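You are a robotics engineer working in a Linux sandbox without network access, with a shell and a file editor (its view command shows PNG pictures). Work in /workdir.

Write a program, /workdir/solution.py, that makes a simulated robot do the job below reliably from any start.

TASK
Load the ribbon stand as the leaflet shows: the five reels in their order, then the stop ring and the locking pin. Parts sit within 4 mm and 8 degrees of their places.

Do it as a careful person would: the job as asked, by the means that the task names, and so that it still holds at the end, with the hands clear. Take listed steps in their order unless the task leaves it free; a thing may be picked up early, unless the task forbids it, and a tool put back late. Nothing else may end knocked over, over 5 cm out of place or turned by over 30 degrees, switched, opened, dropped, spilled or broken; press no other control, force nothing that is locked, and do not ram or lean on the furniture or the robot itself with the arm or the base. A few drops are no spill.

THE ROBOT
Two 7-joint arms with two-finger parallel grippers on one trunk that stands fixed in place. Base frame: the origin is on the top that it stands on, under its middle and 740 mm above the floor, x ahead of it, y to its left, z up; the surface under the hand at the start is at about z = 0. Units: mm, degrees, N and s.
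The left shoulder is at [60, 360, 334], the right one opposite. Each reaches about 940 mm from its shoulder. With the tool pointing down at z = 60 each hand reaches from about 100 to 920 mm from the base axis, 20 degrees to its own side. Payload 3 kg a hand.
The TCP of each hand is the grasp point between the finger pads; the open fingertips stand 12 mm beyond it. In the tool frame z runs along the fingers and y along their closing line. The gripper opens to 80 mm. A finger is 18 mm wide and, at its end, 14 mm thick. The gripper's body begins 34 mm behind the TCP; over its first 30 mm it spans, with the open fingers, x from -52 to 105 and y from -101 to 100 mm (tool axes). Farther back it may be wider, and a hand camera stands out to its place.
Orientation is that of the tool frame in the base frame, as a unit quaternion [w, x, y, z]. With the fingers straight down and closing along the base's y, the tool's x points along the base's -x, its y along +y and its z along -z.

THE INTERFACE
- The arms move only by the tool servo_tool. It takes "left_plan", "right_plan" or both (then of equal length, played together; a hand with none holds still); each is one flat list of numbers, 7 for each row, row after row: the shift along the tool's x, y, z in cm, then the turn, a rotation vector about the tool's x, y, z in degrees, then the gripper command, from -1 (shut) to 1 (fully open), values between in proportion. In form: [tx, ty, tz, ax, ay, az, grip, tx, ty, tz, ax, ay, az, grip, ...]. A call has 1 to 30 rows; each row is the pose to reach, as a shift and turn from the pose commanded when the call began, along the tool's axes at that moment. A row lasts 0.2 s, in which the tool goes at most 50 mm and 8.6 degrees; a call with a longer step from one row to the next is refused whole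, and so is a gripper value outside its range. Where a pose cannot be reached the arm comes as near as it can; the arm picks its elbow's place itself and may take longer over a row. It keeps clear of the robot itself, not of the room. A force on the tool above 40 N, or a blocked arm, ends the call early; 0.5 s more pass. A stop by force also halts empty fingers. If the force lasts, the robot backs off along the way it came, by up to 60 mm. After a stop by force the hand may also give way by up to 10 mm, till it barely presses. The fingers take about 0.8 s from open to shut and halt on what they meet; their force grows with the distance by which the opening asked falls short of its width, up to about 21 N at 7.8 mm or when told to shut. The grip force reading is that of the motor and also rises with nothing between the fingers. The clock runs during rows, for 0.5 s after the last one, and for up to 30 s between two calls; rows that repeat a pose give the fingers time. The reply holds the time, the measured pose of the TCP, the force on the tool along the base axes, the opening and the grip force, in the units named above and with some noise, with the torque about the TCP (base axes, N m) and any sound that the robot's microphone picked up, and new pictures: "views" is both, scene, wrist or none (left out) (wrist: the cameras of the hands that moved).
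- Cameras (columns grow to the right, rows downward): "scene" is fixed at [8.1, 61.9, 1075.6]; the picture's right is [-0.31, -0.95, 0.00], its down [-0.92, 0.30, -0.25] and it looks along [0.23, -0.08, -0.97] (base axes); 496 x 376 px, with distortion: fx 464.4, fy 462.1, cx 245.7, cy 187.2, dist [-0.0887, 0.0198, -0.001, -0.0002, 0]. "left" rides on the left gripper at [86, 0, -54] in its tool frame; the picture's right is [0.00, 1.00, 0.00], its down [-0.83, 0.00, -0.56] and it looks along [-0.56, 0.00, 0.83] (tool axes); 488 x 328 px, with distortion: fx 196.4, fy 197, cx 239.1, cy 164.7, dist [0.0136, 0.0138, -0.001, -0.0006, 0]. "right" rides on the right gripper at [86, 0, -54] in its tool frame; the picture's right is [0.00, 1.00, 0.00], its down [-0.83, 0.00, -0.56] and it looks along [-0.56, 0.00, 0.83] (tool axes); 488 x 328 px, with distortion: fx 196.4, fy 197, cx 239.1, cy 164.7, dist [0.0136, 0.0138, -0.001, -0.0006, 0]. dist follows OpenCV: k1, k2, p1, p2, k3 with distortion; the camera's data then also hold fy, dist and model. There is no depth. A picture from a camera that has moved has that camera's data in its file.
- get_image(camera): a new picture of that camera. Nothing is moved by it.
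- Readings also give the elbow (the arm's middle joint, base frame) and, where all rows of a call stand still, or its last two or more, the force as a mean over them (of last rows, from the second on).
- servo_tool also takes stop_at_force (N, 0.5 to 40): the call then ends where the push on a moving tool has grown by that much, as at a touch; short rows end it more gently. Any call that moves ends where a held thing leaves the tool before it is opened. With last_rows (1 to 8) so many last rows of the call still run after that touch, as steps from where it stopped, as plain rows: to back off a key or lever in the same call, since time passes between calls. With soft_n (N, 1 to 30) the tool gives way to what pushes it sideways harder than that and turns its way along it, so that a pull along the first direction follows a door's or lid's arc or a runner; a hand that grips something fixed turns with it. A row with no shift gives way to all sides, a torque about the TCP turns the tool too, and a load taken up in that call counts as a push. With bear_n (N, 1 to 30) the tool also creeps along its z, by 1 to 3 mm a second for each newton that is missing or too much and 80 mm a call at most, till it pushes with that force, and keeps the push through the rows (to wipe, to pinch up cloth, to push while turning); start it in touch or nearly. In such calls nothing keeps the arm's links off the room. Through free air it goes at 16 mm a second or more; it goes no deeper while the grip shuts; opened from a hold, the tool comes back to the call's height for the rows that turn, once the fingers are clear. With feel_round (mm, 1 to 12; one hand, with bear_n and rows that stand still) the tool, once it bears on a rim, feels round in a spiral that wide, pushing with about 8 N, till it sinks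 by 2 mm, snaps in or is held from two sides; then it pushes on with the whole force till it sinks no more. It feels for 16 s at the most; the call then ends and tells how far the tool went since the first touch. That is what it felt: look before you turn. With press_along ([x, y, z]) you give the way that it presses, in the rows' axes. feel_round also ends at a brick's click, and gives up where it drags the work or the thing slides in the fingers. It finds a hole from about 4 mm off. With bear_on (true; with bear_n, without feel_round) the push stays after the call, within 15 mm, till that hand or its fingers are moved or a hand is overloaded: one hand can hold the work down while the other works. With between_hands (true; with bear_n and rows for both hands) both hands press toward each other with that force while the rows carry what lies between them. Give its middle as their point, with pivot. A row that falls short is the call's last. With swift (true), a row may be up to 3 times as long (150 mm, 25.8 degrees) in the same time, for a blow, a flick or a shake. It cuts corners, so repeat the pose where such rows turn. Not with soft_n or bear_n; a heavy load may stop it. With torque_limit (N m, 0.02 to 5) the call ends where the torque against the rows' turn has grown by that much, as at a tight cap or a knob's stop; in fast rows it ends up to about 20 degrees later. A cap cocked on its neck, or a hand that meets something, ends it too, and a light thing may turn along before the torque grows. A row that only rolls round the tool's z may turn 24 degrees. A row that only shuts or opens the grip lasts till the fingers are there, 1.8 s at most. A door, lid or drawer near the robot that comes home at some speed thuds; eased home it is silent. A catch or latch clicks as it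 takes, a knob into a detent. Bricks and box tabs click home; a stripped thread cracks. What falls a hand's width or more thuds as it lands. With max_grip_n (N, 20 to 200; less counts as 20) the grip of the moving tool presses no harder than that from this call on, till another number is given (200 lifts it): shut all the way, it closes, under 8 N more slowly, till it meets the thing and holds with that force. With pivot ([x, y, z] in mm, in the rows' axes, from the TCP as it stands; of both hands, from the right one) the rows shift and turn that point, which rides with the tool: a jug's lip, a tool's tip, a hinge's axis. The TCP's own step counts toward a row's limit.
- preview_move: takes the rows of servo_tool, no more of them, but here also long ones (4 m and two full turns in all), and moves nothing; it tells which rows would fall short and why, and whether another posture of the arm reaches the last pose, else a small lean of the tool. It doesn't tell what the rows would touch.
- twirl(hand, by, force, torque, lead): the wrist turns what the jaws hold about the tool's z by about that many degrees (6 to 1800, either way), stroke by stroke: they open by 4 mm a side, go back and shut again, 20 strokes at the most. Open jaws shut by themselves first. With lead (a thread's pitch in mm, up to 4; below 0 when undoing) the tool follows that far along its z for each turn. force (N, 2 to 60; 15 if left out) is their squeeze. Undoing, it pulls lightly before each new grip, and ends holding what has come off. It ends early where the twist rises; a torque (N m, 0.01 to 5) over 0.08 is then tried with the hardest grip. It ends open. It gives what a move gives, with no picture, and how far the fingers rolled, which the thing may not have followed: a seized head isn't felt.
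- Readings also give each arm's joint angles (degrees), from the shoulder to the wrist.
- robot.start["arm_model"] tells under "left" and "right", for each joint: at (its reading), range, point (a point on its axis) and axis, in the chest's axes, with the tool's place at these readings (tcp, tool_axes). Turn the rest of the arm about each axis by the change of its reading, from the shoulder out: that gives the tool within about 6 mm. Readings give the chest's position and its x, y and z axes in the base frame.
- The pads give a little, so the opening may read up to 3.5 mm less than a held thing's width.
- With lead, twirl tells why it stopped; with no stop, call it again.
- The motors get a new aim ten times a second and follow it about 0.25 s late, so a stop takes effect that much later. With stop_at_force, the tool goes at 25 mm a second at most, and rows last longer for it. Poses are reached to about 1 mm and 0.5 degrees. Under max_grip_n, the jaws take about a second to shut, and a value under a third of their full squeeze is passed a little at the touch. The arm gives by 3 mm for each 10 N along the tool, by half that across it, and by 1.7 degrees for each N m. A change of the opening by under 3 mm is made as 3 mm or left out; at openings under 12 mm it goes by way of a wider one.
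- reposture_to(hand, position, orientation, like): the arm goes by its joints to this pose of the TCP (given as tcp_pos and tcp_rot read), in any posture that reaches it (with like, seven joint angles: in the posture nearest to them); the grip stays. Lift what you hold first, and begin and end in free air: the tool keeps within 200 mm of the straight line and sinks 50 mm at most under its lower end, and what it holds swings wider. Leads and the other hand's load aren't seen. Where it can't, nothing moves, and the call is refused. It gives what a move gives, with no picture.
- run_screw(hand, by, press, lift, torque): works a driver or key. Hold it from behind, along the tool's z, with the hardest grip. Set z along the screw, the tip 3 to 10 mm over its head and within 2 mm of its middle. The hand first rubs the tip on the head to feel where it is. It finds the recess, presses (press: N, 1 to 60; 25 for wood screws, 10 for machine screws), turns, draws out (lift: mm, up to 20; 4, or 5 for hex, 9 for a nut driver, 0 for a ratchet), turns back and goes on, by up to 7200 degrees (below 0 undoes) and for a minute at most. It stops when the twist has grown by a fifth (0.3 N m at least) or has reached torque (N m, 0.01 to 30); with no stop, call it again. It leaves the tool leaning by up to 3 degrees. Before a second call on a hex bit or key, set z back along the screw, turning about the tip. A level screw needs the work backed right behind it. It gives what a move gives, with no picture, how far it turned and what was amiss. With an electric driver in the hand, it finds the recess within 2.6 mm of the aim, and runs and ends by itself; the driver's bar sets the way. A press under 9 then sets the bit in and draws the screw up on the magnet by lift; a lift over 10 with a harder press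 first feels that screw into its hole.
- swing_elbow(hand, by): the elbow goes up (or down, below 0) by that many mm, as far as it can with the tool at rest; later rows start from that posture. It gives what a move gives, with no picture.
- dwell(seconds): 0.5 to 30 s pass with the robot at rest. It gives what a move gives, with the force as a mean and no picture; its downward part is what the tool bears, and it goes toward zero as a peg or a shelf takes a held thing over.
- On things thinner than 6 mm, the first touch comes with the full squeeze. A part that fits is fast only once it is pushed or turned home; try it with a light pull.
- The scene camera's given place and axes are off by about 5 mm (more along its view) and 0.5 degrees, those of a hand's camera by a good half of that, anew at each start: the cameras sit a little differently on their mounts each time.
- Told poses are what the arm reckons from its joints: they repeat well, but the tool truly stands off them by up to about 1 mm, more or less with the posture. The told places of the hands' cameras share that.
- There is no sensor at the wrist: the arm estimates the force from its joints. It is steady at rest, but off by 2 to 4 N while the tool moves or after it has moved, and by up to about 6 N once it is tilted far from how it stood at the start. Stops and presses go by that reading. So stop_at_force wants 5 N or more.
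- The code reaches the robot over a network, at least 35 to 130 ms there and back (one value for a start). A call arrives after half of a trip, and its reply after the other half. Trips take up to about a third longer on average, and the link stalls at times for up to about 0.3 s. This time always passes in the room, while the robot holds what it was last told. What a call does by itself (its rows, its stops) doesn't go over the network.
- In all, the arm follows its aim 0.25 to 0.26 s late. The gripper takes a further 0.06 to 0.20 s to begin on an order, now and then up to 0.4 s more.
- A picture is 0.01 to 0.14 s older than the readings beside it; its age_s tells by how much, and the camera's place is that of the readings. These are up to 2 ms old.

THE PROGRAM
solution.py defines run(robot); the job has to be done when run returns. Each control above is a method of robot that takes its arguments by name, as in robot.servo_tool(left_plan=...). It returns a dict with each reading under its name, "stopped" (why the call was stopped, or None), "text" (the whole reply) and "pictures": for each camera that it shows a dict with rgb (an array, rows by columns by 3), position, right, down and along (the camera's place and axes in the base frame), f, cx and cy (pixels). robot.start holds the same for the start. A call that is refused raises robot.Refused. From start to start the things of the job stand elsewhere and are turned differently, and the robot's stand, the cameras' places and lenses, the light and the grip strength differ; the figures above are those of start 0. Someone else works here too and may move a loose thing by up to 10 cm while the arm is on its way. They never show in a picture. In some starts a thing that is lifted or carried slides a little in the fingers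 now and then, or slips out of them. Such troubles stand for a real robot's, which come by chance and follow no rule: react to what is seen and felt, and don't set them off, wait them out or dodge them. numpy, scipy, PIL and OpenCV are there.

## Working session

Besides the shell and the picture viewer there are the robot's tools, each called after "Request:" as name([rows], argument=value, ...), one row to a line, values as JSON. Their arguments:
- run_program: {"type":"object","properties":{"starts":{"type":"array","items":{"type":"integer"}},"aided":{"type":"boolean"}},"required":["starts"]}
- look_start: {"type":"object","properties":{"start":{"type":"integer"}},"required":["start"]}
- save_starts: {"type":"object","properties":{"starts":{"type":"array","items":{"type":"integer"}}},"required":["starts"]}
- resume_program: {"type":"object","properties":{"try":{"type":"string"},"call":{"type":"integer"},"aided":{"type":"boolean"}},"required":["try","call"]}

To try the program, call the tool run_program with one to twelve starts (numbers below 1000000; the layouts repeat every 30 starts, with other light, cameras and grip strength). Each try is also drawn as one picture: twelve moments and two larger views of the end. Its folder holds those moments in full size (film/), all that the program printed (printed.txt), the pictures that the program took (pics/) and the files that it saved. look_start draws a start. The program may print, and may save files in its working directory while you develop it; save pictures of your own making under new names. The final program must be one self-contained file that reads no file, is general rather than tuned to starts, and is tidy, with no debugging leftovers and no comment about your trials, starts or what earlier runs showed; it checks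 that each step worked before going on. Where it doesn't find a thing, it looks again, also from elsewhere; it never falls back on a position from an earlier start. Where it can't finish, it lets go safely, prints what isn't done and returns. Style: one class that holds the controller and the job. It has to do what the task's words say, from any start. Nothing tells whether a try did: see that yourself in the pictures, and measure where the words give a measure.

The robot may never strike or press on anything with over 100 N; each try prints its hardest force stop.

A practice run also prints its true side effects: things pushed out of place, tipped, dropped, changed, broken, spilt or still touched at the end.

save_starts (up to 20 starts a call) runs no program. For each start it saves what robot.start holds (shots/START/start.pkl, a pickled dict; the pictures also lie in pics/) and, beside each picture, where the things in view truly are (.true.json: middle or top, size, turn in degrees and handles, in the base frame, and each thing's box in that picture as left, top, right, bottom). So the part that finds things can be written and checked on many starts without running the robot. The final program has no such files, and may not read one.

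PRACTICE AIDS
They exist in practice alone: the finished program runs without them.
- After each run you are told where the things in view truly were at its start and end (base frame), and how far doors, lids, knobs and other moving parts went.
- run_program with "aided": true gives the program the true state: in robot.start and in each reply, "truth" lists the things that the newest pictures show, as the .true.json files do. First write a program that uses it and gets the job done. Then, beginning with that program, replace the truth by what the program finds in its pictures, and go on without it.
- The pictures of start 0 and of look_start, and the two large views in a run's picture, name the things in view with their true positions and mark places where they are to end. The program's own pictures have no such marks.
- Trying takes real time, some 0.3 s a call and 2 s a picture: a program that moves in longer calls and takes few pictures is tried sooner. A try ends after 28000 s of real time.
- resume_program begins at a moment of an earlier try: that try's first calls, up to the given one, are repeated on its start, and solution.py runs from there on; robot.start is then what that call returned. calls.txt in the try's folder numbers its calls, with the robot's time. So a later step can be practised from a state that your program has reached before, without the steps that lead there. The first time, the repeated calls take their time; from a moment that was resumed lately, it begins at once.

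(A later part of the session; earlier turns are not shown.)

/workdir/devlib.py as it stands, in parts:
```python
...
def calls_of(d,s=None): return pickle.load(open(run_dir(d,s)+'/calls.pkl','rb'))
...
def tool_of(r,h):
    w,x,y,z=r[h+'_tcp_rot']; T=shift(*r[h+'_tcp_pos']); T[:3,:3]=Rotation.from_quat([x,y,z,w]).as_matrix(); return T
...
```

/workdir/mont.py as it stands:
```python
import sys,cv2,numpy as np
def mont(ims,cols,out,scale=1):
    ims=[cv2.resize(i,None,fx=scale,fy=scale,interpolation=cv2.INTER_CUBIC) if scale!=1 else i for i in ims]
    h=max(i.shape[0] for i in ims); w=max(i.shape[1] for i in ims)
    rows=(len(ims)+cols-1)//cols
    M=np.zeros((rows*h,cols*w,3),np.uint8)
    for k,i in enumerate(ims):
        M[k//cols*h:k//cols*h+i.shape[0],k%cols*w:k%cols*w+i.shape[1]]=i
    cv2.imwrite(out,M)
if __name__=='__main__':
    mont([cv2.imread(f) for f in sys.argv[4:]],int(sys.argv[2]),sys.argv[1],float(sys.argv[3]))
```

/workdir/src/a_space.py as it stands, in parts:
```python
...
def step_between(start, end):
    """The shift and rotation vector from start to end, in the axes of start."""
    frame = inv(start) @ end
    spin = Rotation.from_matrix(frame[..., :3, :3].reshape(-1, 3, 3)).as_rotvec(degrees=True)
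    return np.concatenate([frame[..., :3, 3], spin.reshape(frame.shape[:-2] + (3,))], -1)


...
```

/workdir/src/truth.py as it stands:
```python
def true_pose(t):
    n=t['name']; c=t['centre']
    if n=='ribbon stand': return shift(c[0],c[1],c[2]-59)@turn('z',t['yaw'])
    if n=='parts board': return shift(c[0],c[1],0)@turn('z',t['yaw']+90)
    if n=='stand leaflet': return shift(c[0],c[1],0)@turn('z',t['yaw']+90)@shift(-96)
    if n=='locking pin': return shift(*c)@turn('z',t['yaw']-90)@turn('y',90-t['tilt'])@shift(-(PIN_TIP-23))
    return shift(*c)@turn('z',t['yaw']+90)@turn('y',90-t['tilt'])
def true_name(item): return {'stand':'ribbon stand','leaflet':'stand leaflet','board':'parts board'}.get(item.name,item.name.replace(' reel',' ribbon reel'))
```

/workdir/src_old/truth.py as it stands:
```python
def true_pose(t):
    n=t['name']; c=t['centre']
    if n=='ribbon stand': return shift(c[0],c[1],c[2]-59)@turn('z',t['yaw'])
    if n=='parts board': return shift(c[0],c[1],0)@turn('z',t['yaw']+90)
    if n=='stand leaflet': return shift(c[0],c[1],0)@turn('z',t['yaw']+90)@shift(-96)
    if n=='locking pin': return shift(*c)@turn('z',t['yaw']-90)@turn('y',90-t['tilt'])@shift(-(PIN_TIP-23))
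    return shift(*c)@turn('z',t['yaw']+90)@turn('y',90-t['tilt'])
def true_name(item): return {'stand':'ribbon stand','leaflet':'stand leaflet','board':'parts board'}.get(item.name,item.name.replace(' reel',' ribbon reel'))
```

Request:
run_program(starts=[0,1,2,11], aided=true)

```text
start 0: the program ran to its end; ended at 708 s after 419 calls; force stops 0; side effects: none; picture: runs/016_start0/film.png
truly, at the start (base frame, mm): ribbon stand middle [373.0, -66.0, 59.0], turned 35.0 degrees; red ribbon reel middle [445.0, -362.0, 39.0], turned -180.0 degrees; gold ribbon reel middle [335.0, 110.0, 39.0], turned 180.0 degrees; green ribbon reel middle [359.0, -273.0, 39.0], turned -180.0 degrees; pink ribbon reel middle [425.0, 200.0, 39.0], turned 180.0 degrees; blue ribbon reel middle [275.0, -364.0, 39.0], turned -180.0 degrees; stop ring middle [250.0, 110.0, 30.0], turned 180.0 degrees; locking pin middle [447.0, 275.0, 10.0], turned -90.0 degrees; stand leaflet middle [615.0, -80.0, 133.0], turned -90.0 degrees; parts board middle [359.0, -318.0, 8.0], turned -90.0 degrees; parts board middle [340.0, 160.0, 8.0], turned -90.0 degrees
truly, at the end (base frame, mm): ribbon stand middle [372.0, -61.0, 59.0], turned 38.0 degrees; red ribbon reel middle [323.0, -99.0, 95.0], turned -52.0 degrees; gold ribbon reel middle [341.0, -85.0, 95.0], turned 128.0 degrees; green ribbon reel middle [360.0, -71.0, 95.0], turned 128.0 degrees; pink ribbon reel middle [378.0, -57.0, 95.0], turned 128.0 degrees; blue ribbon reel middle [396.0, -43.0, 95.0], turned 128.0 degrees; stop ring middle [411.0, -31.0, 95.0], turned -52.0 degrees; locking pin middle [424.0, -23.0, 114.0], turned 120.0 degrees
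l short of its goal.
[362] t633 insert_pin right cost 0.4
   [364] held locking pin n1 share 0.82 ratio 0.80 area 2027 [0.82, 0.72] d[ 0.   0.   0.2 -0.   0.3  0. ] ERR[ 1.3 -0.3  0. ] tilt 0.3/1
   [364] furn stand n1 share 0.94 ratio 0.36 area 11582 [0.94, 0.53] d[-0.1  0.1  0.5 -0.1 -0.2 -0. ] ERR[ 0.2 -1.5  0.5] yaw -0.4
   [366] held locking pin n1 share 0.84 ratio 0.75 area 2030 [0.84, 0.79] d[ 0.1 -0.   0.1 -0.  -0.2  0. ] ERR[ 1.  -0.5 -0.1] tilt 0.4/1
   [366] furn stand n2 share 0.87 ratio 0.41 area 16085 [0.87, 0.38] d[ 0.5  0.2  0.7 -0.  -0.2  0. ] ERR[ 0.4 -1.1  0.7] yaw -0.3
   [371] held locking pin n1 share 0.81 ratio 0.74 area 2041 [0.81, 0.73] d[ 0.1 -0.   0.2  0.  -0.3  0.1] ERR[ 0.8  0.  -0.8] tilt 0.5/1
   [371] furn stand n3 share 0.91 ratio 0.42 area 18040 [0.91, 0.37] d[ 0.1 -0.1  0.8 -0.1 -0.2 -0. ] ERR[ 0.5 -1.1  0.8] yaw -0.3
   [380] glide STOP left [ -0.4  -0.  -13.7] force [-0.6  0.8 -1. ]
   [385] glide STOP left [ 0.2 -0.1 -3.1] force [-2.3  1.4  0.2]
[385] t656 release
[387] t658 push_home locking pin
   [390] furn stand n1 share 0.85 ratio 0.35 area 23382 [0.85, 0.2] d[-1.1  0.8  0.5  0.   0.   0.3] ERR[-0.5 -1.1  0.5] yaw -0.1
   [390] rod locking pin n1 share 0.55 ratio 0.78 area 716 [0.55, 0.57] seat[-2.7 -1.5 -0.4  0.  -0.9  0.7] ERR[-1.1 -0.8  2. ] tilt 1.2/6
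   [394] glide STOP left [ 0.4 -1.  -4.1] force [-1.9 -0.8 -0.1]
[396] t675 push_home locking pin
   [399] furn stand n1 share 0.96 ratio 0.49 area 20768 [0.96, 0.96] d[ 0.4 -0.5  0.2 -0.2  0.1 -0.2] ERR[ 0.  -0.9  0.2] yaw -0.3
   [399] rod locking pin n1 share 0.72 ratio 0.82 area 699 [0.72, 0.7] seat[-2.7 -0.8  0.4 -0.  -0.6 -0. ] ERR[-0.4  0.3  1.7] tilt 0.5/6
   [403] glide STOP left [-0.6 -0.7 -4.3] force [-1.5  0.6 -0.6]
[405] t686 push_home locking pin
   [408] furn stand n1 share 0.98 ratio 0.33 area 22683 [0.98, 0.16] d[-0.   0.6  0.3  0.   0.   0.2] ERR[-0.2 -0.7  0.3] yaw -0.1
   [408] rod locking pin n1 share 0.68 ratio 0.79 area 696 [0.68, 0.61] seat[-2.4 -1.7 -0.5 -0.  -0.2 -0.1] ERR[-0.9 -0.9  1.6] tilt 0.2/6
   [412] glide STOP left [-0.8  0.1 -4.4] force [-0.9  0.5 -0.6]
[414] t698 push_home locking pin
   [417] furn stand n1 share 0.95 ratio 0.46 area 20605 [0.95, 0.96] d[ 0.1 -0.1  0.5  0.1 -0.  -0.1] ERR[-0.2 -0.8  0.5] yaw -0.1
   [417] rod locking pin n1 share 0.67 ratio 0.87 area 626 [0.67, 0.67] seat[ 3.7 -0.5 -0.   0.   0.4  0. ] ERR[-1.2 -0.  -4.4] tilt 0.4/6
[417] t703 clear_away
The stand is loaded.
real 592 cpu 101 calls 419 pics 82

start 1: the program ran to its end; ended at 538 s after 366 calls; force stops 0; side effects: none; picture: runs/016_start1/film.png
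truly, at the start (base frame, mm): ribbon stand middle [280.0, -90.0, 59.0], turned -41.0 degrees; red ribbon reel middle [438.0, -375.0, 39.0], turned -176.0 degrees; gold ribbon reel middle [315.0, 107.0, 39.0], turned -170.0 degrees; green ribbon reel middle [347.0, -292.0, 39.0], turned -176.0 degrees; pink ribbon reel middle [388.0, 211.0, 39.0], turned -170.0 degrees; blue ribbon reel middle [268.0, -387.0, 39.0], turned -176.0 degrees; locking pin middle [474.0, 230.0, 10.0], turned 4.0 degrees; stand leaflet middle [615.0, -80.0, 133.0], turned -90.0 degrees; parts board middle [350.0, -336.0, 8.0], turned -86.0 degrees
truly, at the end (base frame, mm): ribbon stand middle [280.0, -90.0, 59.0], turned -41.0 degrees; red ribbon reel middle [233.0, -49.0, 95.0], turned -131.0 degrees; gold ribbon reel middle [250.0, -64.0, 95.0], turned 48.0 degrees; green ribbon reel middle [268.0, -79.0, 95.0], turned 48.0 degrees; pink ribbon reel middle [285.0, -95.0, 95.0], turned 48.0 degrees; blue ribbon reel middle [302.0, -110.0, 95.0], turned -131.0 degrees; stop ring middle [316.0, -123.0, 95.0], turned 48.0 degrees; locking pin middle [329.0, -131.0, 114.0], turned -11.0 degrees
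.  -2.  -0.  -0.   0.1] ERR[ 0.2 -0.7  1. ] tilt 90.0/90
[302] t468 insert_pin left cost 0.7
   [305] held locking pin n1 share 0.73 ratio 0.84 area 2116 [0.73, 0.7] d[0.5 0.  1.3 0.  0.8 0.1] ERR[ 1.  -0.5 -1.3] tilt 1.0/0
   [305] furn stand n1 share 0.95 ratio 0.47 area 10856 [0.95, 0.8] d[-1.   1.2  0.3 -0.  -0.  -0.4] ERR[-1.7  1.9  0.3] yaw -0.7
   [307] held locking pin n1 share 0.74 ratio 0.83 area 2119 [0.74, 0.71] d[ 0.  -0.   0.1  0.  -0.   0. ] ERR[ 1.6 -1.1 -0.6] tilt 0.2/1
   [307] furn stand n2 share 0.88 ratio 0.84 area 15357 [0.88, 0.4] d[ 0.3 -0.   0.6  0.1  0.   0.2] ERR[-1.6  1.6  0.6] yaw -0.5
   [309] held locking pin n1 share 0.74 ratio 0.84 area 2116 [0.74, 0.77] d[-0.   0.  -0.1  0.   0.1 -0.1] ERR[ 1.4 -1.  -1.3] tilt 0.1/1
   [309] furn stand n3 share 0.89 ratio 0.77 area 16375 [0.89, 0.28] d[0.1 0.  0.7 0.1 0.  0. ] ERR[-1.5  1.5  0.7] yaw -0.4
   [317] glide STOP left [ -0.1  -0.  -14.6] force [ 0.9 -0.7  0.6]
Setback: the hand fell short of its goal.
[324] t492 insert_pin left cost 0.2
   [326] held locking pin n1 share 0.73 ratio 0.86 area 2118 [0.73, 0.71] d[ 0.  -0.   0.1  0.  -0.1  0.1] ERR[ 1.6 -1.2 -0.9] tilt 0.5/1
   [326] furn stand n1 share 0.92 ratio 0.43 area 11193 [0.92, 0.53] d[-0.6  0.2  0.3  0.   0.  -0.2] ERR[-1.7  2.1  0.3] yaw -0.6
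   [328] held locking pin n1 share 0.75 ratio 0.81 area 2121 [0.75, 0.75] d[ 0.  -0.   0.   0.  -0.2  0. ] ERR[ 1.8 -1.3 -1.3] tilt 0.3/1
   [328] furn stand n2 share 0.88 ratio 0.82 area 15500 [0.88, 0.49] d[0.4 0.  0.7 0.1 0.  0.2] ERR[-1.5  1.8  0.7] yaw -0.5
   [333] held locking pin n1 share 0.76 ratio 0.83 area 2113 [0.76, 0.85] d[-0.1  0.  -0.2  0.   0.3 -0.1] ERR[ 0.8 -1.  -1.1] tilt 0.6/1
   [333] furn stand n3 share 0.91 ratio 0.78 area 16500 [0.91, 0.23] d[ 0.1 -0.1  0.7  0.1  0.   0. ] ERR[-1.5  1.6  0.7] yaw -0.4
   [340] glide STOP left [ -0.3   0.8 -14.7] force [-0.2 -1.1  1.2]
   [346] glide STOP left [ -0.4  -0.3 -14.7] force [-1.4 -0.1  1.8]
   [352] glide STOP left [ -0.4   0.4 -14.5] force [-1.8 -1.7 -0.4]
   [358] glide STOP left [ 0.3  0.2 -3.3] force [-1.6 -0.1  0.2]
[358] t525 release
[360] t527 push_home locking pin
   [364] furn stand n1 share 0.87 ratio 0.50 area 13361 [0.87, 0.64] d[ 0.3 -0.1  0.4  0.   0.1  0.1] ERR[-1.2  1.5  0.4] yaw -0.3
   [364] rod locking pin n1 share 0.57 ratio 0.85 area 693 [0.57, 0.57] seat[ 0.2  2.4  0.2  0.  -0.2 -0.6] ERR[-0.3  1.6 -1. ] tilt 0.6/7
[364] t532 clear_away
The stand is loaded.
real 473 cpu 45 calls 366 pics 69

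start 2: the program ran to its end; ended at 624 s after 365 calls; force stops 0; side effects: none; picture: runs/016_start2/film.png
truly, at the start (base frame, mm): ribbon stand middle [332.0, -67.0, 59.0], turned 28.0 degrees; red ribbon reel middle [435.0, -343.0, 39.0], turned -177.0 degrees; gold ribbon reel middle [302.0, 112.0, 39.0], turned 174.0 degrees; green ribbon reel middle [345.0, -258.0, 39.0], turned -177.0 degrees; pink ribbon reel middle [402.0, 191.0, 39.0], turned 174.0 degrees; blue ribbon reel middle [265.0, -352.0, 39.0], turned -177.0 degrees; stop ring middle [218.0, 121.0, 30.0], turned 174.0 degrees; locking pin middle [258.0, 207.0, 28.0], turned -96.0 degrees; stand leaflet middle [609.0, -78.0, 133.0], turned -89.0 degrees; parts board middle [348.0, -303.0, 8.0], turned -87.0 degrees
truly, at the end (base frame, mm): ribbon stand middle [332.0, -67.0, 59.0], turned 28.0 degrees; red ribbon reel middle [277.0, -96.0, 95.0], turned 118.0 degrees; gold ribbon reel middle [298.0, -85.0, 95.0], turned -62.0 degrees; green ribbon reel middle [318.0, -74.0, 95.0], turned 118.0 degrees; pink ribbon reel middle [338.0, -63.0, 95.0], turned 118.0 degrees; blue ribbon reel middle [358.0, -52.0, 95.0], turned -62.0 degrees; stop ring middle [190.0, 1.0, 18.0], turned 0.0 degrees; locking pin middle [258.0, 207.0, 28.0], turned -96.0 degrees
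9 [0.88, 0.88]
   [335] furn* stand n4 share 0.87 ratio 0.59 area 21052 [0.87, 0.87] ERR[-0.8 -0.3  1.7] yaw 0.5
   [335] loose* stop ring n4 share 0.80 ratio 0.12 area 777 [0.8, 0.79, 0.81, 0.81] REJECTED
   [335] rod stop ring n4 share 0.48 ratio -0.60 area 102 [0.48, 0.0] REJECTED
   [335] loose* locking pin n4 share 0.99 ratio 0.59 area 295 [0.99, 0.99, 0.67, 0.78] ERR[-2.  -0.5  0.3] tilt 0.0/0
Setback: the stop ring was not found.
[335] t565 survey
   [344] furn* leaflet n4 share 0.76 ratio 0.67 area 31594 [0.76, 0.77]
   [344] furn* board n4 share 0.96 ratio 0.97 area 32936 [0.96, 0.96]
   [344] furn* board n4 share 0.83 ratio 0.98 area 31470 [0.83, 0.83]
   [344] furn* stand n4 share 0.90 ratio 0.51 area 17597 [0.9, 0.9] ERR[-0.3  0.2  2.1] yaw 0.3
   [344] loose* stop ring n4 share 0.94 ratio 0.10 area 675 [0.76, 0.94, 0.77, 0.95] REJECTED
   [344] rod stop ring n4 share 0.56 ratio -0.57 area 129 [0.56, 0.0] REJECTED
   [344] loose* locking pin n4 share 0.97 ratio 0.54 area 318 [0.57, 0.97, 0.55, 0.68] ERR[-2.1 -0.3 -0.7] tilt 0.0/0
Setback: the stop ring was not found.
[344] t584 survey
   [355] furn* leaflet n4 share 0.79 ratio 0.70 area 23659 [0.79, 0.77]
   [355] furn* board n4 share 0.89 ratio 0.98 area 27907 [0.89, 0.89]
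   [355] furn* board n4 share 0.64 ratio 0.98 area 25640 [0.64, 0.64]
   [355] furn* stand n4 share 0.78 ratio 0.64 area 13875 [0.78, 0.77] ERR[-0.1 -0.8  0.5] yaw 0.2
   [355] loose* stop ring n4 share 0.49 ratio 0.00 area 103 [0.49, 0.36, 0.51, 0.37] REJECTED
   [355] rod stop ring n4 share 0.43 ratio -0.60 area 135 [0.43, 0.0] REJECTED
   [355] loose* locking pin n4 share 0.89 ratio 0.64 area 152 [0.89, 0.91, 0.84, 0.88] ERR[-0.4 -0.6  1.1] tilt 0.0/0
Setback: the stop ring was not found.
[355] t603 survey
   [364] furn* leaflet n4 share 0.85 ratio 0.66 area 29217 [0.85, 0.85]
   [364] furn* board n4 share 0.90 ratio 0.97 area 38984 [0.9, 0.9]
   [364] furn* board n4 share 0.99 ratio 0.98 area 32220 [0.99, 0.99]
   [364] furn* stand n4 share 0.86 ratio 0.58 area 21169 [0.86, 0.86] ERR[-1.  -0.1  2. ] yaw 0.5
   [364] loose* stop ring n4 share 0.86 ratio 0.12 area 778 [0.86, 0.82, 0.86, 0.8] REJECTED
   [364] rod stop ring n4 share 0.45 ratio -0.60 area 51 [0.45, 0.0] REJECTED
   [364] loose* locking pin n4 share 0.96 ratio 0.60 area 298 [0.96, 0.97, 0.78, 0.77] ERR[-2.1 -0.5  0.4] tilt 0.0/0
Setback: the stop ring was not found.
[364] t617 clear_away
Not in place: stop ring, locking pin.
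real 553 cpu 93 calls 365 pics 96

start 11: the program ran to its end; ended at 319 s after 203 calls; force stops 0; side effects: none; picture: runs/016_start11/film.png
truly, at the start (base frame, mm): ribbon stand middle [284.0, -74.0, 59.0], turned 15.0 degrees; red ribbon reel middle [430.0, -357.0, 39.0], turned 180.0 degrees; gold ribbon reel middle [317.0, 117.0, 39.0], turned 175.0 degrees; green ribbon reel middle [345.0, -267.0, 39.0], turned 180.0 degrees; pink ribbon reel middle [414.0, 200.0, 39.0], turned 175.0 degrees; blue ribbon reel middle [260.0, -357.0, 39.0], turned 180.0 degrees; stop ring middle [232.0, 124.0, 30.0], turned 175.0 degrees; locking pin middle [269.0, 211.0, 28.0], turned -95.0 degrees; stand leaflet middle [603.0, -83.0, 133.0], turned -90.0 degrees; parts board middle [326.0, 167.0, 8.0], turned -95.0 degrees; parts board middle [345.0, -312.0, 8.0], turned -90.0 degrees
truly, at the end (base frame, mm): ribbon stand middle [284.0, -74.0, 59.0], turned 15.0 degrees; red ribbon reel middle [224.0, -89.0, 95.0], turned 104.0 degrees; gold ribbon reel middle [246.0, -84.0, 95.0], turned -75.0 degrees; green ribbon reel middle [269.0, -78.0, 95.0], turned 104.0 degrees; pink ribbon reel middle [291.0, -72.0, 95.0], turned 104.0 degrees; blue ribbon reel middle [260.0, -357.0, 39.0], turned 180.0 degrees; stop ring middle [232.0, 124.0, 30.0], turned 176.0 degrees; locking pin middle [269.0, 211.0, 28.0], turned -95.0 degrees
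 -10.]
REFUSED reposture_to it found no way there; nothing moved
Setback: the robot refused a move: it found no way there; nothing moved.
[183] t287 pick blue reel left cost 3.4 key [12  0] open 72 tool z [-0.  -2.1 -9.8]
   [186] loose blue reel n1 share 0.94 ratio 0.66 area 1735 [0.94, 0.94, 0.94, 0.92] d[-0.2 -0.  -0.7 -0.  -0.  -0.1] ERR[ 0.4 -0.1 -0. ] tilt 90.1/90
  [187] text: ["left hand out of reach, approached as far as the arm can: row 15 (row 15: the arm would meet the robot's body; short by 4.0 mm and 0.0 degrees)"]
  [188] text: ["left hand out of reach, approached as far as the arm can: row 1 (row 1: the arm would meet the robot's body; short by 5.0 mm and 0.0 degrees)"]
  [189] text: ["left hand out of reach, approached as far as the arm can: row 1 (row 1: the arm would meet the robot's body; short by 5.0 mm and 0.0 degrees)"]
  [190] text: ["left hand out of reach, approached as far as the arm can: row 1 (row 1: the arm would meet the robot's body; short by 5.0 mm and 0.0 degrees)"]
Setback: the hand fell short of its goal.
[191] t300 pick blue reel left cost 3.6 key [12  0] open 72 tool z [ 0.   2.1 -9.8]
REFUSED reposture_to it found no way there; nothing moved
Setback: the robot refused a move: it found no way there; nothing moved.
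[192] t300 pick blue reel left cost 1.6 key [0 0] open 72 tool z [ -0.  -0. -10.]
REFUSED reposture_to it found no way there; nothing moved
Setback: the robot refused a move: it found no way there; nothing moved.
[193] t300 pick blue reel left cost 3.5 key [0 0] open 72 tool z [ -0.  -0. -10.]
   [196] loose blue reel n1 share 0.90 ratio 0.67 area 2131 [0.9, 0.9, 0.9, 0.9] d[-0.1  0.   0.6  0.   0.1  0.1] ERR[0.4 0.  0.6] tilt 90.0/90
  [197] text: ["left hand out of reach, approached as far as the arm can: row 15 (row 15: the arm would meet the robot's body; short by 5.0 mm and 0.0 degrees)"]
  [198] text: ["left hand out of reach, approached as far as the arm can: row 1 (row 1: the arm would meet the robot's body; short by 5.0 mm and 0.0 degrees)"]
  [199] text: ["left hand out of reach, approached as far as the arm can: row 1 (row 1: the arm would meet the robot's body; short by 5.0 mm and 0.0 degrees)"]
  [200] text: ["left hand out of reach, approached as far as the arm can: row 1 (row 1: the arm would meet the robot's body; short by 5.0 mm and 0.0 degrees)"]
Setback: the hand fell short of its goal.
[200] t312 clear_away
Not in place: blue reel, stop ring, locking pin.
real 268 cpu 35 calls 203 pics 37
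```

```bash
cd /workdir; grep -v "furn\*\|loose\*" runs/016_start0/printed.txt | cut -c1-190 | sed -n '1,34p'; echo ...; grep -v "furn\*\|loose\*" runs/016_start0/printed.txt | grep -n "Setback\|^\[\|glide\|REJ\|text\|REFU" | cut -c1-150 | sed -n '12,90p'
```

```text
[4] t7 survey
[13] t17 pick red reel left cost 1.7 key [0 0] open 72 tool z [ 2.1 -0.  -9.8]
   [17] loose red reel n1 share 0.86 ratio 0.67 area 2144 [0.86, 0.88, 0.84, 0.86] d[ 1.1 -2.5  0.4  0.  -0.3 -0.1] ERR[-0.4 -0.   0.5] tilt 90.1/90
   [19] loose red reel n2 share 0.89 ratio 0.58 area 5322 [0.89, 0.89, 0.89, 0.89] d[-0.1 -0.1 -0.3 -0.  -0.1 -0. ] ERR[-0.4 -0.2  0.2] tilt 90.3/90
   [24] loose red reel n3 share 0.88 ratio 0.49 area 14711 [0.88, 0.88, 0.88, 0.88] d[-0.2 -0.6 -0.1 -0.  -0.1 -0. ] ERR[ 0.2 -0.3  0.1] tilt 90.4/90
[31] t51 hang red reel left cost 0.3
   [34] held red reel n1 share 0.96 ratio 0.49 area 14451 [0.96, 0.96] d[-0.1 -0.1 -0.2 -0.  -0.2 -0.1] ERR[-0.6  0.3  0.2] tilt 90.2/90
   [34] furn stand n1 share 0.98 ratio 0.77 area 15016 [0.98, 0.31] d[ 1.1  1.   0.8 -0.1  0.1 -0.1] ERR[-0.7  0.2  0.8] yaw -0.0
   [36] held red reel n1 share 0.95 ratio 0.47 area 13706 [0.95, 0.95] d[-0.  0.  0. -0. -0. -0.] ERR[-0.1 -0.5 -0. ] tilt 90.2/90
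   [36] furn stand n2 share 0.90 ratio 0.69 area 34130 [0.9, 0.43] d[ 0.1 -0.1  0.8 -0.2  0.3 -0. ] ERR[-0.5  0.3  0.8] yaw -0.0
   [41] glide ok left [-0.3 -0.4 -0.5] force [0.7 0.1 1.3]
   [42] glide STOP left [-0.1  0.4 -8.7] force [-0.7  0.5  2.2]
[42] t68 release
[44] t70 push_home red reel
   [47] furn stand n1 share 1.00 ratio 0.52 area 18135 [1.0, 0.86] d[-0.5  0.1  0.8 -0.1  0.   0.1] ERR[-1.1 -0.1  0.8] yaw 0.0
   [47] rod red reel n1 share 0.97 ratio 0.72 area 3259 [0.0, 0.97] seat[-121.9    0.    -0.1   -0.    -0.6    0. ] ERR[-0.9 -0.3 -0.2] tilt 90.6/90
   [50] glide STOP left [-4.7 -3.4  0.4] force [-0.4  1.   0.8]
[52] t86 push_home red reel
   [55] furn stand n1 share 0.98 ratio 0.56 area 16520 [0.98, 0.59] d[ 0.2 -0.4  0.3 -0.1  0.5  0. ] ERR[-0.3 -0.   0.3] yaw 0.0
   [55] rod red reel n1 share 0.93 ratio 0.62 area 2955 [0.93, 0.93] seat[-0.7 -0.  -0.  -0.  -0.1  0.1] ERR[-0.2 -0.5  0.9] tilt 90.6/90
[55] t88 pick gold reel left cost 1.4 key [12  0] open 72 tool z [-0.   2.1 -9.8]
   [58] loose gold reel n1 share 0.86 ratio 0.59 area 1521 [0.86, 0.85, 0.89, 0.88] d[-1.4  0.9  2.3 -0.   0.3 -1.2] ERR[0.1 0.2 0.3] tilt 89.7/90
   [58] furn stand n1 share 0.95 ratio 0.74 area 9574 [0.95, 0.96] d[ 0.8 -1.  -1.3  0.3 -0.  -0.6] ERR[ 1.1 -0.8 -1. ] yaw -0.5
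   [60] loose gold reel n2 share 0.87 ratio 0.58 area 4252 [0.87, 0.87, 0.88, 0.88] d[ 0.   0.3 -0.7  0.   0.1 -0. ] ERR[ 0.4  0.2 -0.4] tilt 89.7/90
   [62] loose gold reel n3 share 0.89 ratio 0.49 area 13415 [0.89, 0.89, 0.89, 0.89] d[-0.1  0.1  0.8  0.  -0.1 -0.1] ERR[0.5 0.3 0.4] tilt 89.8/90
[66] t107 hang gold reel left cost 0.5
   [68] held gold reel n1 share 0.98 ratio 0.44 area 13333 [0.98, 0.98] d[-0.4 -0.1 -0.5  0.  -0.4 -0.2] ERR[-1.   0.   0.5] tilt 90.8/90
   [68] furn stand n1 share 1.00 ratio 0.76 area 16486 [1.0, 0.23] d[ 0.2  0.4  0.6 -0.1  0.1 -0. ] ERR[-0.7  0.2  0.6] yaw -0.0
   [70] held gold reel n1 share 1.00 ratio 0.43 area 13188 [1.0, 1.0] d[ 0. -0.  0.  0.  0.  0.] ERR[-0.  -0.4  0.2] tilt 90.4/90
   [70] furn stand n2 share 0.95 ratio 0.72 area 33015 [0.95, 0.61] d[ 0.2 -0.   0.8 -0.2  0.2  0. ] ERR[-0.4  0.4  0.8] yaw 0.0
   [73] glide ok left [-0.5  0.1  0.1] force [-1.4 -0.3  0.7]
   [74] glide STOP left [-0.2 -0.1 -8.9] force [-1.4 -0.1  0.9]
[74] t121 release
[76] t124 push_home gold reel
...
31:   [73] glide ok left [-0.5  0.1  0.1] force [-1.4 -0.3  0.7]
32:   [74] glide STOP left [-0.2 -0.1 -8.9] force [-1.4 -0.1  0.9]
33:[74] t121 release
34:[76] t124 push_home gold reel
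37:   [82] glide STOP left [-4.4 -3.1 -0.3] force [-1.1  0.3  1.1]
38:[84] t139 push_home gold reel
41:[87] t141 pick green reel left cost 0.4 key [0 0] open 72 tool z [ -0.   0. -10.]
45:[100] t162 hang green reel left cost 0.3
50:   [109] glide ok left [-0.6  0.4 -0.9] force [-0.2  0.2  0.1]
51:   [110] glide STOP left [ 0.1 -0.2 -7.8] force [ 0.1 -0.2  0.9]
52:[110] t178 release
53:[112] t180 push_home green reel
56:   [118] glide STOP left [-4.4 -3.3 -0. ] force [0.5 0.7 1.2]
57:[120] t194 push_home green reel
60:[123] t196 pick pink reel left cost 0.9 key [0 0] open 72 tool z [ -0.  -0. -10.]
65:[135] t218 hang pink reel left cost 0.4
70:   [144] glide ok left [ 0.6 -0.3 -0.6] force [ 1.2 -2.5  2.2]
71:   [145] glide STOP left [-0.1  0.5 -8.5] force [-0.9 -1.4  2.4]
72:[145] t235 release
73:[147] t237 push_home pink reel
76:   [153] glide STOP left [-4.4 -3.4  0. ] force [-1.  -0.9  1.4]
77:[155] t251 push_home pink reel
80:[158] t253 pick blue reel left cost 0.4 key [0 0] open 72 tool z [ -0.   0. -10.]
84:[170] t272 hang blue reel left cost 0.2
89:   [180] glide ok left [-0.2  0.4 -0. ] force [1.6 0.1 3.5]
90:   [181] glide STOP left [ 0.4  0.2 -9.1] force [ 0.  -0.7  1.2]
91:[181] t288 release
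92:[183] t291 push_home blue reel
95:   [189] glide STOP left [-4.4 -3.2 -0.1] force [-0.2  0.5  1.9]
96:[191] t303 push_home blue reel
99:[193] t304 pick stop ring right cost 1.5 key [0 0] open 52 tool z [ -0.   0. -10.]
103:[208] t328 hang stop ring right cost 0.1
107:   [212] furn stand n2 share 0.93 ratio 0.00 area 33724 [0.93, 0.43] REJECTED
108:Setback: the stand is not seen where it was.
109:[214] t336 survey
112:[219] t343 hang stop ring right cost 4.5
117:   [228] glide ok left [-0.1 -0.4  0.3] force [-1.5  2.1 -4.4]
118:   [229] glide STOP left [-0.2  0.  -8. ] force [-2.6  0.9  0. ]
119:[229] t360 release
120:[231] t363 push_home stop ring
121:   [234] furn stand n1 share 0.52 ratio 0.10 area 18050 [0.52, 0.57] REJECTED
122:Setback: the stand is not seen where it was.
123:[234] t366 survey
125:[247] t384 push_home stop ring
128:   [253] glide ok left [-0.6 -0.3 -0.4] force [0.6 1.5 1. ]
129:[255] t402 push_home stop ring
132:[258] t408 pick locking pin right cost 7.9 key [40  0] open 36 tool z [ 5.8 -3.1 -7.5]
134:Setback: the locking pin has moved.
135:[264] t419 pick locking pin right cost 6.0 key [40  0] open 36 tool z [ 6.4  0.1 -7.7]
138:Setback: there is no room for the fingers round the locking pin.
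139:[267] t422 pick locking pin right cost 7.3 key [30  0] open 36 tool z [ 5.  -1.7 -8.5]
143:Setback: there is no room for the fingers round the locking pin.
144:[274] t434 pick locking pin left cost 5.6 key [270.   0.] open 62 tool z [ -0.  -0. -10.]
149:[288] t471 set_down
150:   [291] glide STOP left [  0.    0.5 -11.6] force [-1.  -0.9  0.6]
151:[291] t482 release
152:[293] t485 pick locking pin right cost 7.5 key [40  0] open 36 tool z [ 0.  -6.5 -7.6]
154:   [301] loose locking pin n2 share 0.43 ratio -0.73 area 870 [0.43, 0.35, 0.43, 0.5] REJECTED
155:Setback: the locking pin has moved.
156:[303] t505 pick locking pin left cost 8.5 key [112.5   0. ] open 60 tool z [  0.  -0. -10.]
160:Setback: the fingers did not close on the locking pin.
161:[318] t544 pick locking pin left cost 5.5 key [90.  0.] open 62 tool z [ -0.  -0. -10.]
165:[332] t580 set_down
166:   [335] glide STOP left [ -0.9   0.2 -12.2] force [-0.9 -1.3  3.3]
167:[335] t590 release
168:[337] t593 pick locking pin right cost 8.6 key [35  0] open 36 tool z [ 0.  -5.7 -8.2]
172:[351] t619 insert_pin right cost 0.5
177:Setback: the hand fell short of its goal.
178:[362] t633 insert_pin right cost 0.4
185:   [380] glide STOP left [ -0.4  -0.  -13.7] force [-0.6  0.8 -1. ]
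186:   [385] glide STOP left [ 0.2 -0.1 -3.1] force [-2.3  1.4  0.2]
187:[385] t656 release
188:[387] t658 push_home locking pin
191:   [394] glide STOP left [ 0.4 -1.  -4.1] force [-1.9 -0.8 -0.1]
192:[396] t675 push_home locking pin
195:   [403] glide STOP left [-0.6 -0.7 -4.3] force [-1.5  0.6 -0.6]
196:[405] t686 push_home locking pin
199:   [412] glide STOP left [-0.8  0.1 -4.4] force [-0.9  0.5 -0.6]
200:[414] t698 push_home locking pin
```

```bash
cd /workdir && for s in 2 11; do echo == $s; grep "Setback\|^\[\|REJ\|text\|REFU\|stopped" runs/016_start$s/printed.txt | cut -c1-150 | sed -n '1,46p'; done
```

```text
== 2
[4] t7 survey
[13] t16 pick red reel left cost 0.4 key [0 0] open 72 tool z [ -0.   0. -10.]
[27] t47 hang red reel left cost 0.3
[36] t62 release
[38] t65 push_home red reel
[46] t81 push_home red reel
[49] t83 pick gold reel right cost 1.6 key [0 0] open 72 tool z [ -0.  -0. -10.]
[63] t106 hang gold reel right cost 0.2
[73] t120 release
[75] t123 push_home gold reel
[83] t138 push_home gold reel
[86] t140 pick green reel left cost 1.5 key [0 0] open 72 tool z [ -0.   0. -10.]
[100] t164 hang green reel left cost 0.3
Setback: the hand fell short of its goal.
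[110] t178 hang green reel left cost 0.3
Setback: the hand fell short of its goal.
[120] t189 hang green reel left cost 0.1
[128] t201 release
[130] t203 push_home green reel
[138] t218 push_home green reel
[141] t221 pick pink reel left cost 1.5 key [0 0] open 72 tool z [  0.   0. -10.]
[152] t241 hang pink reel left cost 0.4
[162] t258 release
[164] t260 push_home pink reel
[172] t274 push_home pink reel
[175] t276 pick blue reel left cost 0.4 key [0 0] open 72 tool z [ -0.   0. -10.]
REFUSED reposture_to it found no way there; nothing moved
Setback: the robot refused a move: it found no way there; nothing moved.
[177] t278 pick blue reel left cost 0.9 key [0 0] open 72 tool z [ -0.   0. -10.]
REFUSED reposture_to it found no way there; nothing moved
Setback: the robot refused a move: it found no way there; nothing moved.
[178] t278 pick blue reel left cost 1.1 key [0 0] open 72 tool z [ -0.   0. -10.]
REFUSED reposture_to it found no way there; nothing moved
Setback: the robot refused a move: it found no way there; nothing moved.
[179] t278 pick blue reel left cost 1.4 key [0 0] open 72 tool z [ -0.   0. -10.]
REFUSED reposture_to it found no way there; nothing moved
Setback: the robot refused a move: it found no way there; nothing moved.
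[180] t278 pick blue reel left cost 2.3 key [0 0] open 72 tool z [ -0.   0. -10.]
REFUSED reposture_to it found no way there; nothing moved
Setback: the robot refused a move: it found no way there; nothing moved.
[181] t278 pick blue reel left cost 1.7 key [0 0] open 72 tool z [ -0.   0. -10.]
[192] t302 hang blue reel left cost 1.9
[203] t322 release
[205] t325 push_home blue reel
[213] t342 push_home blue reel
[219] t353 pick stop ring right cost 0.9 key [0 0] open 52 tool z [  0.   0. -10.]
== 11
[4] t7 survey
[13] t17 pick red reel left cost 1.6 key [0 0] open 72 tool z [ 2.1  0.  -9.8]
[25] t45 hang red reel left cost 0.2
[36] t61 release
[38] t64 push_home red reel
[46] t79 push_home red reel
[48] t80 pick gold reel right cost 1.6 key [0 0] open 72 tool z [ -0.  -0. -10.]
[62] t105 hang gold reel right cost 0.2
[72] t119 release
[74] t121 push_home gold reel
[85] t142 push_home gold reel
[87] t143 pick green reel left cost 0.3 key [0 0] open 72 tool z [ -0.   0. -10.]
[98] t162 hang green reel left cost 0.2
[108] t177 release
[110] t179 push_home green reel
[118] t194 push_home green reel
[121] t195 pick pink reel left cost 1.3 key [0 0] open 72 tool z [ -0.  -0. -10.]
[132] t216 hang pink reel left cost 0.4
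[139] t229 release
[141] t231 push_home pink reel
[149] t245 push_home pink reel
[152] t247 pick blue reel left cost 0.3 key [0 0] open 72 tool z [ -0.   0. -10.]
REFUSED reposture_to it found no way there; nothing moved
Setback: the robot refused a move: it found no way there; nothing moved.
[154] t249 pick blue reel left cost 0.8 key [0 0] open 72 tool z [ -0.   0. -10.]
REFUSED reposture_to it found no way there; nothing moved
Setback: the robot refused a move: it found no way there; nothing moved.
[155] t249 pick blue reel left cost 1.3 key [0 0] open 72 tool z [ -0.   0. -10.]
REFUSED reposture_to it found no way there; nothing moved
Setback: the robot refused a move: it found no way there; nothing moved.
[156] t249 pick blue reel left cost 1.5 key [0 0] open 72 tool z [ -0.   0. -10.]
REFUSED reposture_to it found no way there; nothing moved
Setback: the robot refused a move: it found no way there; nothing moved.
[157] t249 pick blue reel left cost 2.7 key [0 0] open 72 tool z [ -0.   0. -10.]
  [161] text: ["left hand out of reach, approached as far as the arm can: row 15 (row 15: the arm would meet the robot's body; short by 6.0 mm and 0.0
  [162] text: ["left hand out of reach, approached as far as the arm can: row 1 (row 1: the arm would meet the robot's body; short by 4.0 mm and 0.0 d
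  [163] text: ["left hand out of reach, approached as far as the arm can: row 1 (row 1: the arm would meet the robot's body; short by 5.0 mm and 0.0 d
  [164] text: ["left hand out of reach, approached as far as the arm can: row 1 (row 1: the arm would meet the robot's body; short by 5.0 mm and 0.0 d
Setback: the hand fell short of its goal.
[165] t266 pick blue reel left cost 3.2 key [12  0] open 72 tool z [-0.  -2.1 -9.8]
  [169] text: ["left hand out of reach, approached as far as the arm can: row 15 (row 15: the arm would meet the robot's body; short by 5.0 mm and 0.0
  [170] text: ["left hand out of reach, approached as far as the arm can: row 1 (row 1: the arm would meet the robot's body; short by 3.0 mm and 0.0 d
  [171] text: ["left hand out of reach, approached as far as the arm can: row 1 (row 1: the arm would meet the robot's body; short by 4.0 mm and 0.0 d
  [172] text: ["left hand out of reach, approached as far as the arm can: row 1 (row 1: the arm would meet the robot's body; short by 4.0 mm and 0.0 d
Setback: the hand fell short of its goal.
[173] t276 pick blue reel left cost 3.2 key [0 0] open 72 tool z [ -0.  -0. -10.]
```

```bash
cd /workdir && export OMP_NUM_THREADS=1 OPENBLAS_NUM_THREADS=1; cat > c1.py <<'EOF'
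from devlib import *
np.set_printoptions(suppress=True,linewidth=190,precision=2)
d,s,a,b=map(int,sys.argv[1:5]); st,C=calls_of(d,s); last=st
for i,(n,k,r) in enumerate(C):
    if isinstance(r,str) or 'time' not in r or n=='get_image':
        if a<=i+1<=b: print(i+1,n)
        continue
    if a<=i+1<=b:
        if n=='servo_tool':
            h='left' if 'left_plan' in k else 'right'; P=np.array(k[h+'_plan']).reshape(-1,7); ask=P[-1,:6]*[10,10,10,1,1,1]; T=tool_of(last,h)
            got=step_between(T,tool_of(r,h)); R=T[:3,:3]
            tr={t['name']:t for t in r.get('truth') or []}; t=tr.get(sys.argv[5]) if len(sys.argv)>5 else None
            print(i+1,len(P),'ask',R@ask[:3],ask[3:],'got',R@got[:3],got[3:],'F',np.array(r[h+'_ft_force']),'STOP' if r['stopped'] else '',(t['centre'],t['tilt'],t['yaw']) if t else '')
        else: print(i+1,n)
    last=r
EOF
python3 c1.py 16 2 100 128; python3 c1.py 16 1 305 326
```

```text
100 5 ask [  0.    0.  111.6] [-0.  0. -0.] got [  0.5   0.8 111.2] [-0.    0.16  0.  ] F [ 1.   0.2 -1.9]  
101 reposture_to
102 get_image
103 16 ask [  0.32  -1.43 -79.95] [-0.08 -0.17  0.12] got [  0.8  -1.8 -80.1] [ 0.03 -0.11  0.11] F [0.7 0.8 1.2]  
104 get_image
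105 3 ask [-10.05  -4.5   -0.53] [-0.06  0.09  0.12] got [-10.6  -4.2  -0.5] [ 0.  0. -0.] F [1.2 2.7 0.6]  
106 1 ask [ 0.55 -0.3  -0.03] [-0.06  0.09  0.12] got [ 0.2  0.  -0.1] [ 0.  0. -0.] F [1.1 2.7 0.5]  
107 1 ask [ 0.35 -0.3   0.07] [-0.06  0.09  0.12] got [ 1.1 -0.4 -0.3] [-0.03  0.11 -0.  ] F [0.4 2.3 0.6]  
108 1 ask [-0.75  0.1   0.37] [-0.04 -0.02  0.12] got [-1.7 -1.   1.1] [-0.42  0.25  0.47] F [ 0.5  2.9 -0.1]  
109 1 ask [10.52  5.97 -0.05] [ 0.33 -0.42 -0.47] got [11.3  6.8 -0.1] [ 0.03 -0.58 -0.47] F [-1.4  0.  -0.3]  
110 4 ask [-0.  -0.  79.7] [ 0. -0. -0.] got [-0.7  0.9 79.3] [ 0. -0. -0.] F [ 0.7 -0.1 -0.7]  
111 get_image
112 16 ask [ -0.28  -1.67 -79.48] [0.3  0.26 0.02] got [ -0.1  -3.  -79.6] [0.7  0.06 0.  ] F [1.  1.5 1.3]  
113 1 ask [-0.18  1.33  0.12] [-0.4   0.2   0.02] got [ 0.3  1.9 -0.1] [-0.44  0.36 -0.  ] F [0.5 0.6 0.3]  
114 get_image
115 3 ask [-9.85 -5.61 -0.12] [ 0.09 -0.04  0.05] got [-10.3  -5.5   0.5] [-0. -0.  0.] F [ 2.4  1.6 -0.2]  
116 1 ask [ 0.45 -0.11 -0.62] [ 0.09 -0.04  0.05] got [ 0.9 -0.4 -0.9] [-0. -0.  0.] F [ 1.3  0.7 -0.9]  
117 1 ask [-0.45  0.29  0.28] [ 0.09 -0.04  0.05] got [-0.1 -0.1  0. ] [-0. -0.  0.] F [ 1.3  0.7 -1.1]  
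118 1 ask [-0.35  0.39  0.28] [ 0.09 -0.04  0.05] got [-0.8  0.5  1.3] [ 0.56 -0.33  0.  ] F [ 1.3  0.4 -1. ]  
119 1 ask [ 9.82  4.93 -0.68] [-0.51  0.18  0.02] got [ 9.6  5.3 -1. ] [-0.56  0.33 -0.  ] F [-0.5  0.1 -1.3]  
120 4 ask [-0.  -0.  80.2] [-0. -0.  0.] got [-0.  -0.  79.8] [-0. -0.  0.] F [-1.   0.4 -0.4]  
121 get_image
122 16 ask [  0.27  -0.07 -79.48] [ 0.09 -0.19  0.01] got [  0.5  -0.1 -79.4] [-0. -0.  0.] F [2.2 0.2 0.9]  
123 get_image
124 3 ask [-9.58 -5.08 -0.6 ] [ 0.11 -0.15  0.05] got [-10.1  -4.9  -0.6] [-0. -0.  0.] F [ 2.9  1.  -1.3]  
125 1 ask [ 0.52 -0.18 -0.  ] [ 0.11 -0.15  0.05] got [ 1.1 -0.6 -0.1] [ 0.19 -0.78  0.  ] F [ 2.4  0.9 -1.1]  
126 1 ask [-0.58  0.42  0.1 ] [-0.09  0.63  0.05] got [-0.8  0.5 -0.2] [-0.06  0.7  -0.  ] F [ 2.   0.4 -1.7]  
127 13 ask [-33.32 -17.95   0.41] [-0.03 -0.07  0.05] got [-33.5 -17.7   0.9] [-0.03  0.11  0.47] F [2.7 1.9 0. ]  
128 9 ask [-0. -0. -9.] [-0.  0.  0.] got [ 0.4 -0.1 -0.2] [-0.08 -0.14 -0.  ] F [2.1 2.2 0.2] STOP 
305 get_image
306 8 ask [ -2.13   1.34 -39.83] [0.43 1.03 0.4 ] got [ -2.2   0.9 -39.9] [0.4  0.99 0.31] F [-0.2 -0.3  0.7]  
307 get_image
308 2 ask [ 0.26  0.17 -8.6 ] [-0.09 -0.02 -0.1 ] got [ 0.   0.1 -8.8] [ 0.  0. -0.] F [ 0.4  0.2 -0.1]  
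309 get_image
310 1 ask [ 0.36 -0.06 -2.74] [-0.02  0.05 -0.28] got [-0.  -0.4 -2.1] [ 0.  0. -0.] F [0.4 0.3 0.4]  
311 1 ask [ 0.36  0.34 -0.64] [-0.02  0.05 -0.28] got [ 0.4  1.2 -0.9] [-0.08  0.23 -0.58] F [-0.4  0.  -0.1]  
312 1 ask [-0.04 -0.86  0.26] [ 0.06 -0.18  0.3 ] got [-0.1 -1.1  0.2] [ 0.08 -0.18  0.01] F [-0.2 -0.2 -0.4]  
313 1 ask [ 0.06  0.24 -0.94] [-0.02  0.    0.29] got [-0.   0.1 -0.8] [0.16 0.23 0.69] F [ 0.6 -0.1 -0.4]  
314 1 ask [ 0.06  0.14 -0.14] [-0.17 -0.23 -0.39] got [ 0.  -0.  -0.4] [-0.55 -0.53 -0.16] F [-0.2 -0.2 -0.2]  
315 1 ask [0.06 0.14 0.26] [ 0.37  0.3  -0.24] got [0.3 0.2 1. ] [ 0.31  0.48 -0.54] F [ 0.4  0.  -0.8]  
316 1 ask [-0.24 -0.06 -0.74] [ 0.06 -0.18  0.3 ] got [-0.2  0.1 -1.4] [ 0.42 -0.09  0.36] F [ 0.7 -0.4 -0.6]  
317 17 ask [ -0.02  -0.12 -16.74] [-0.36 -0.08 -0.06] got [ 0.1 -0.1 -2.1] [-0. -0.  0.] F [ 0.9 -0.7  0.6] STOP 
318 1 ask [-0.14 -0.06  4.76] [-0.36 -0.08 -0.06] got [-0.1 -0.1  4.1] [-0.45 -0.56 -0.2 ] F [ 1.5 -1.  -0.7]  
319 1 ask [ 1.08 -0.96 -1.34] [0.09 0.48 0.15] got [ 0.6 -1.1 -0.9] [-0.18  0.66  0.24] F [ 1.1 -1.1 -0.7]  
320 1 ask [ 0.48  0.14 -0.44] [ 0.27 -0.18 -0.09] got [ 1.3  0.4 -0.1] [ 0.63 -0.1  -0.03] F [ 1.2 -1.2 -1.2]  
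321 1 ask [-0.82 -0.26 -0.34] [-0.36 -0.08 -0.06] got [-1.6 -0.4 -0. ] [-0.63  0.1   0.03] F [ 1.  -0.9 -1. ]  
322 1 ask [ 0.78  0.14 -0.34] [ 0.27 -0.18 -0.09] got [ 1.2 -0.5 -1.3] [ 0.19 -0.14 -0.34] F [ 0.5 -1.6 -1.4]  
323 1 ask [-1.56  1.61 13.96] [ 0.08 -0.03  0.25] got [-1.7  2.1 14.6] [ 0.34 -0.21  0.28] F [ 0.6 -2.7  1.4]  
324 1 ask [ 0.   0.  19.9] [ 0.  0. -0.] got [ 0.   0.3 20. ] [-0.08  0.18 -0.01] F [ 0.1 -1.  -1.2]  
325 reposture_to
326 get_image
```

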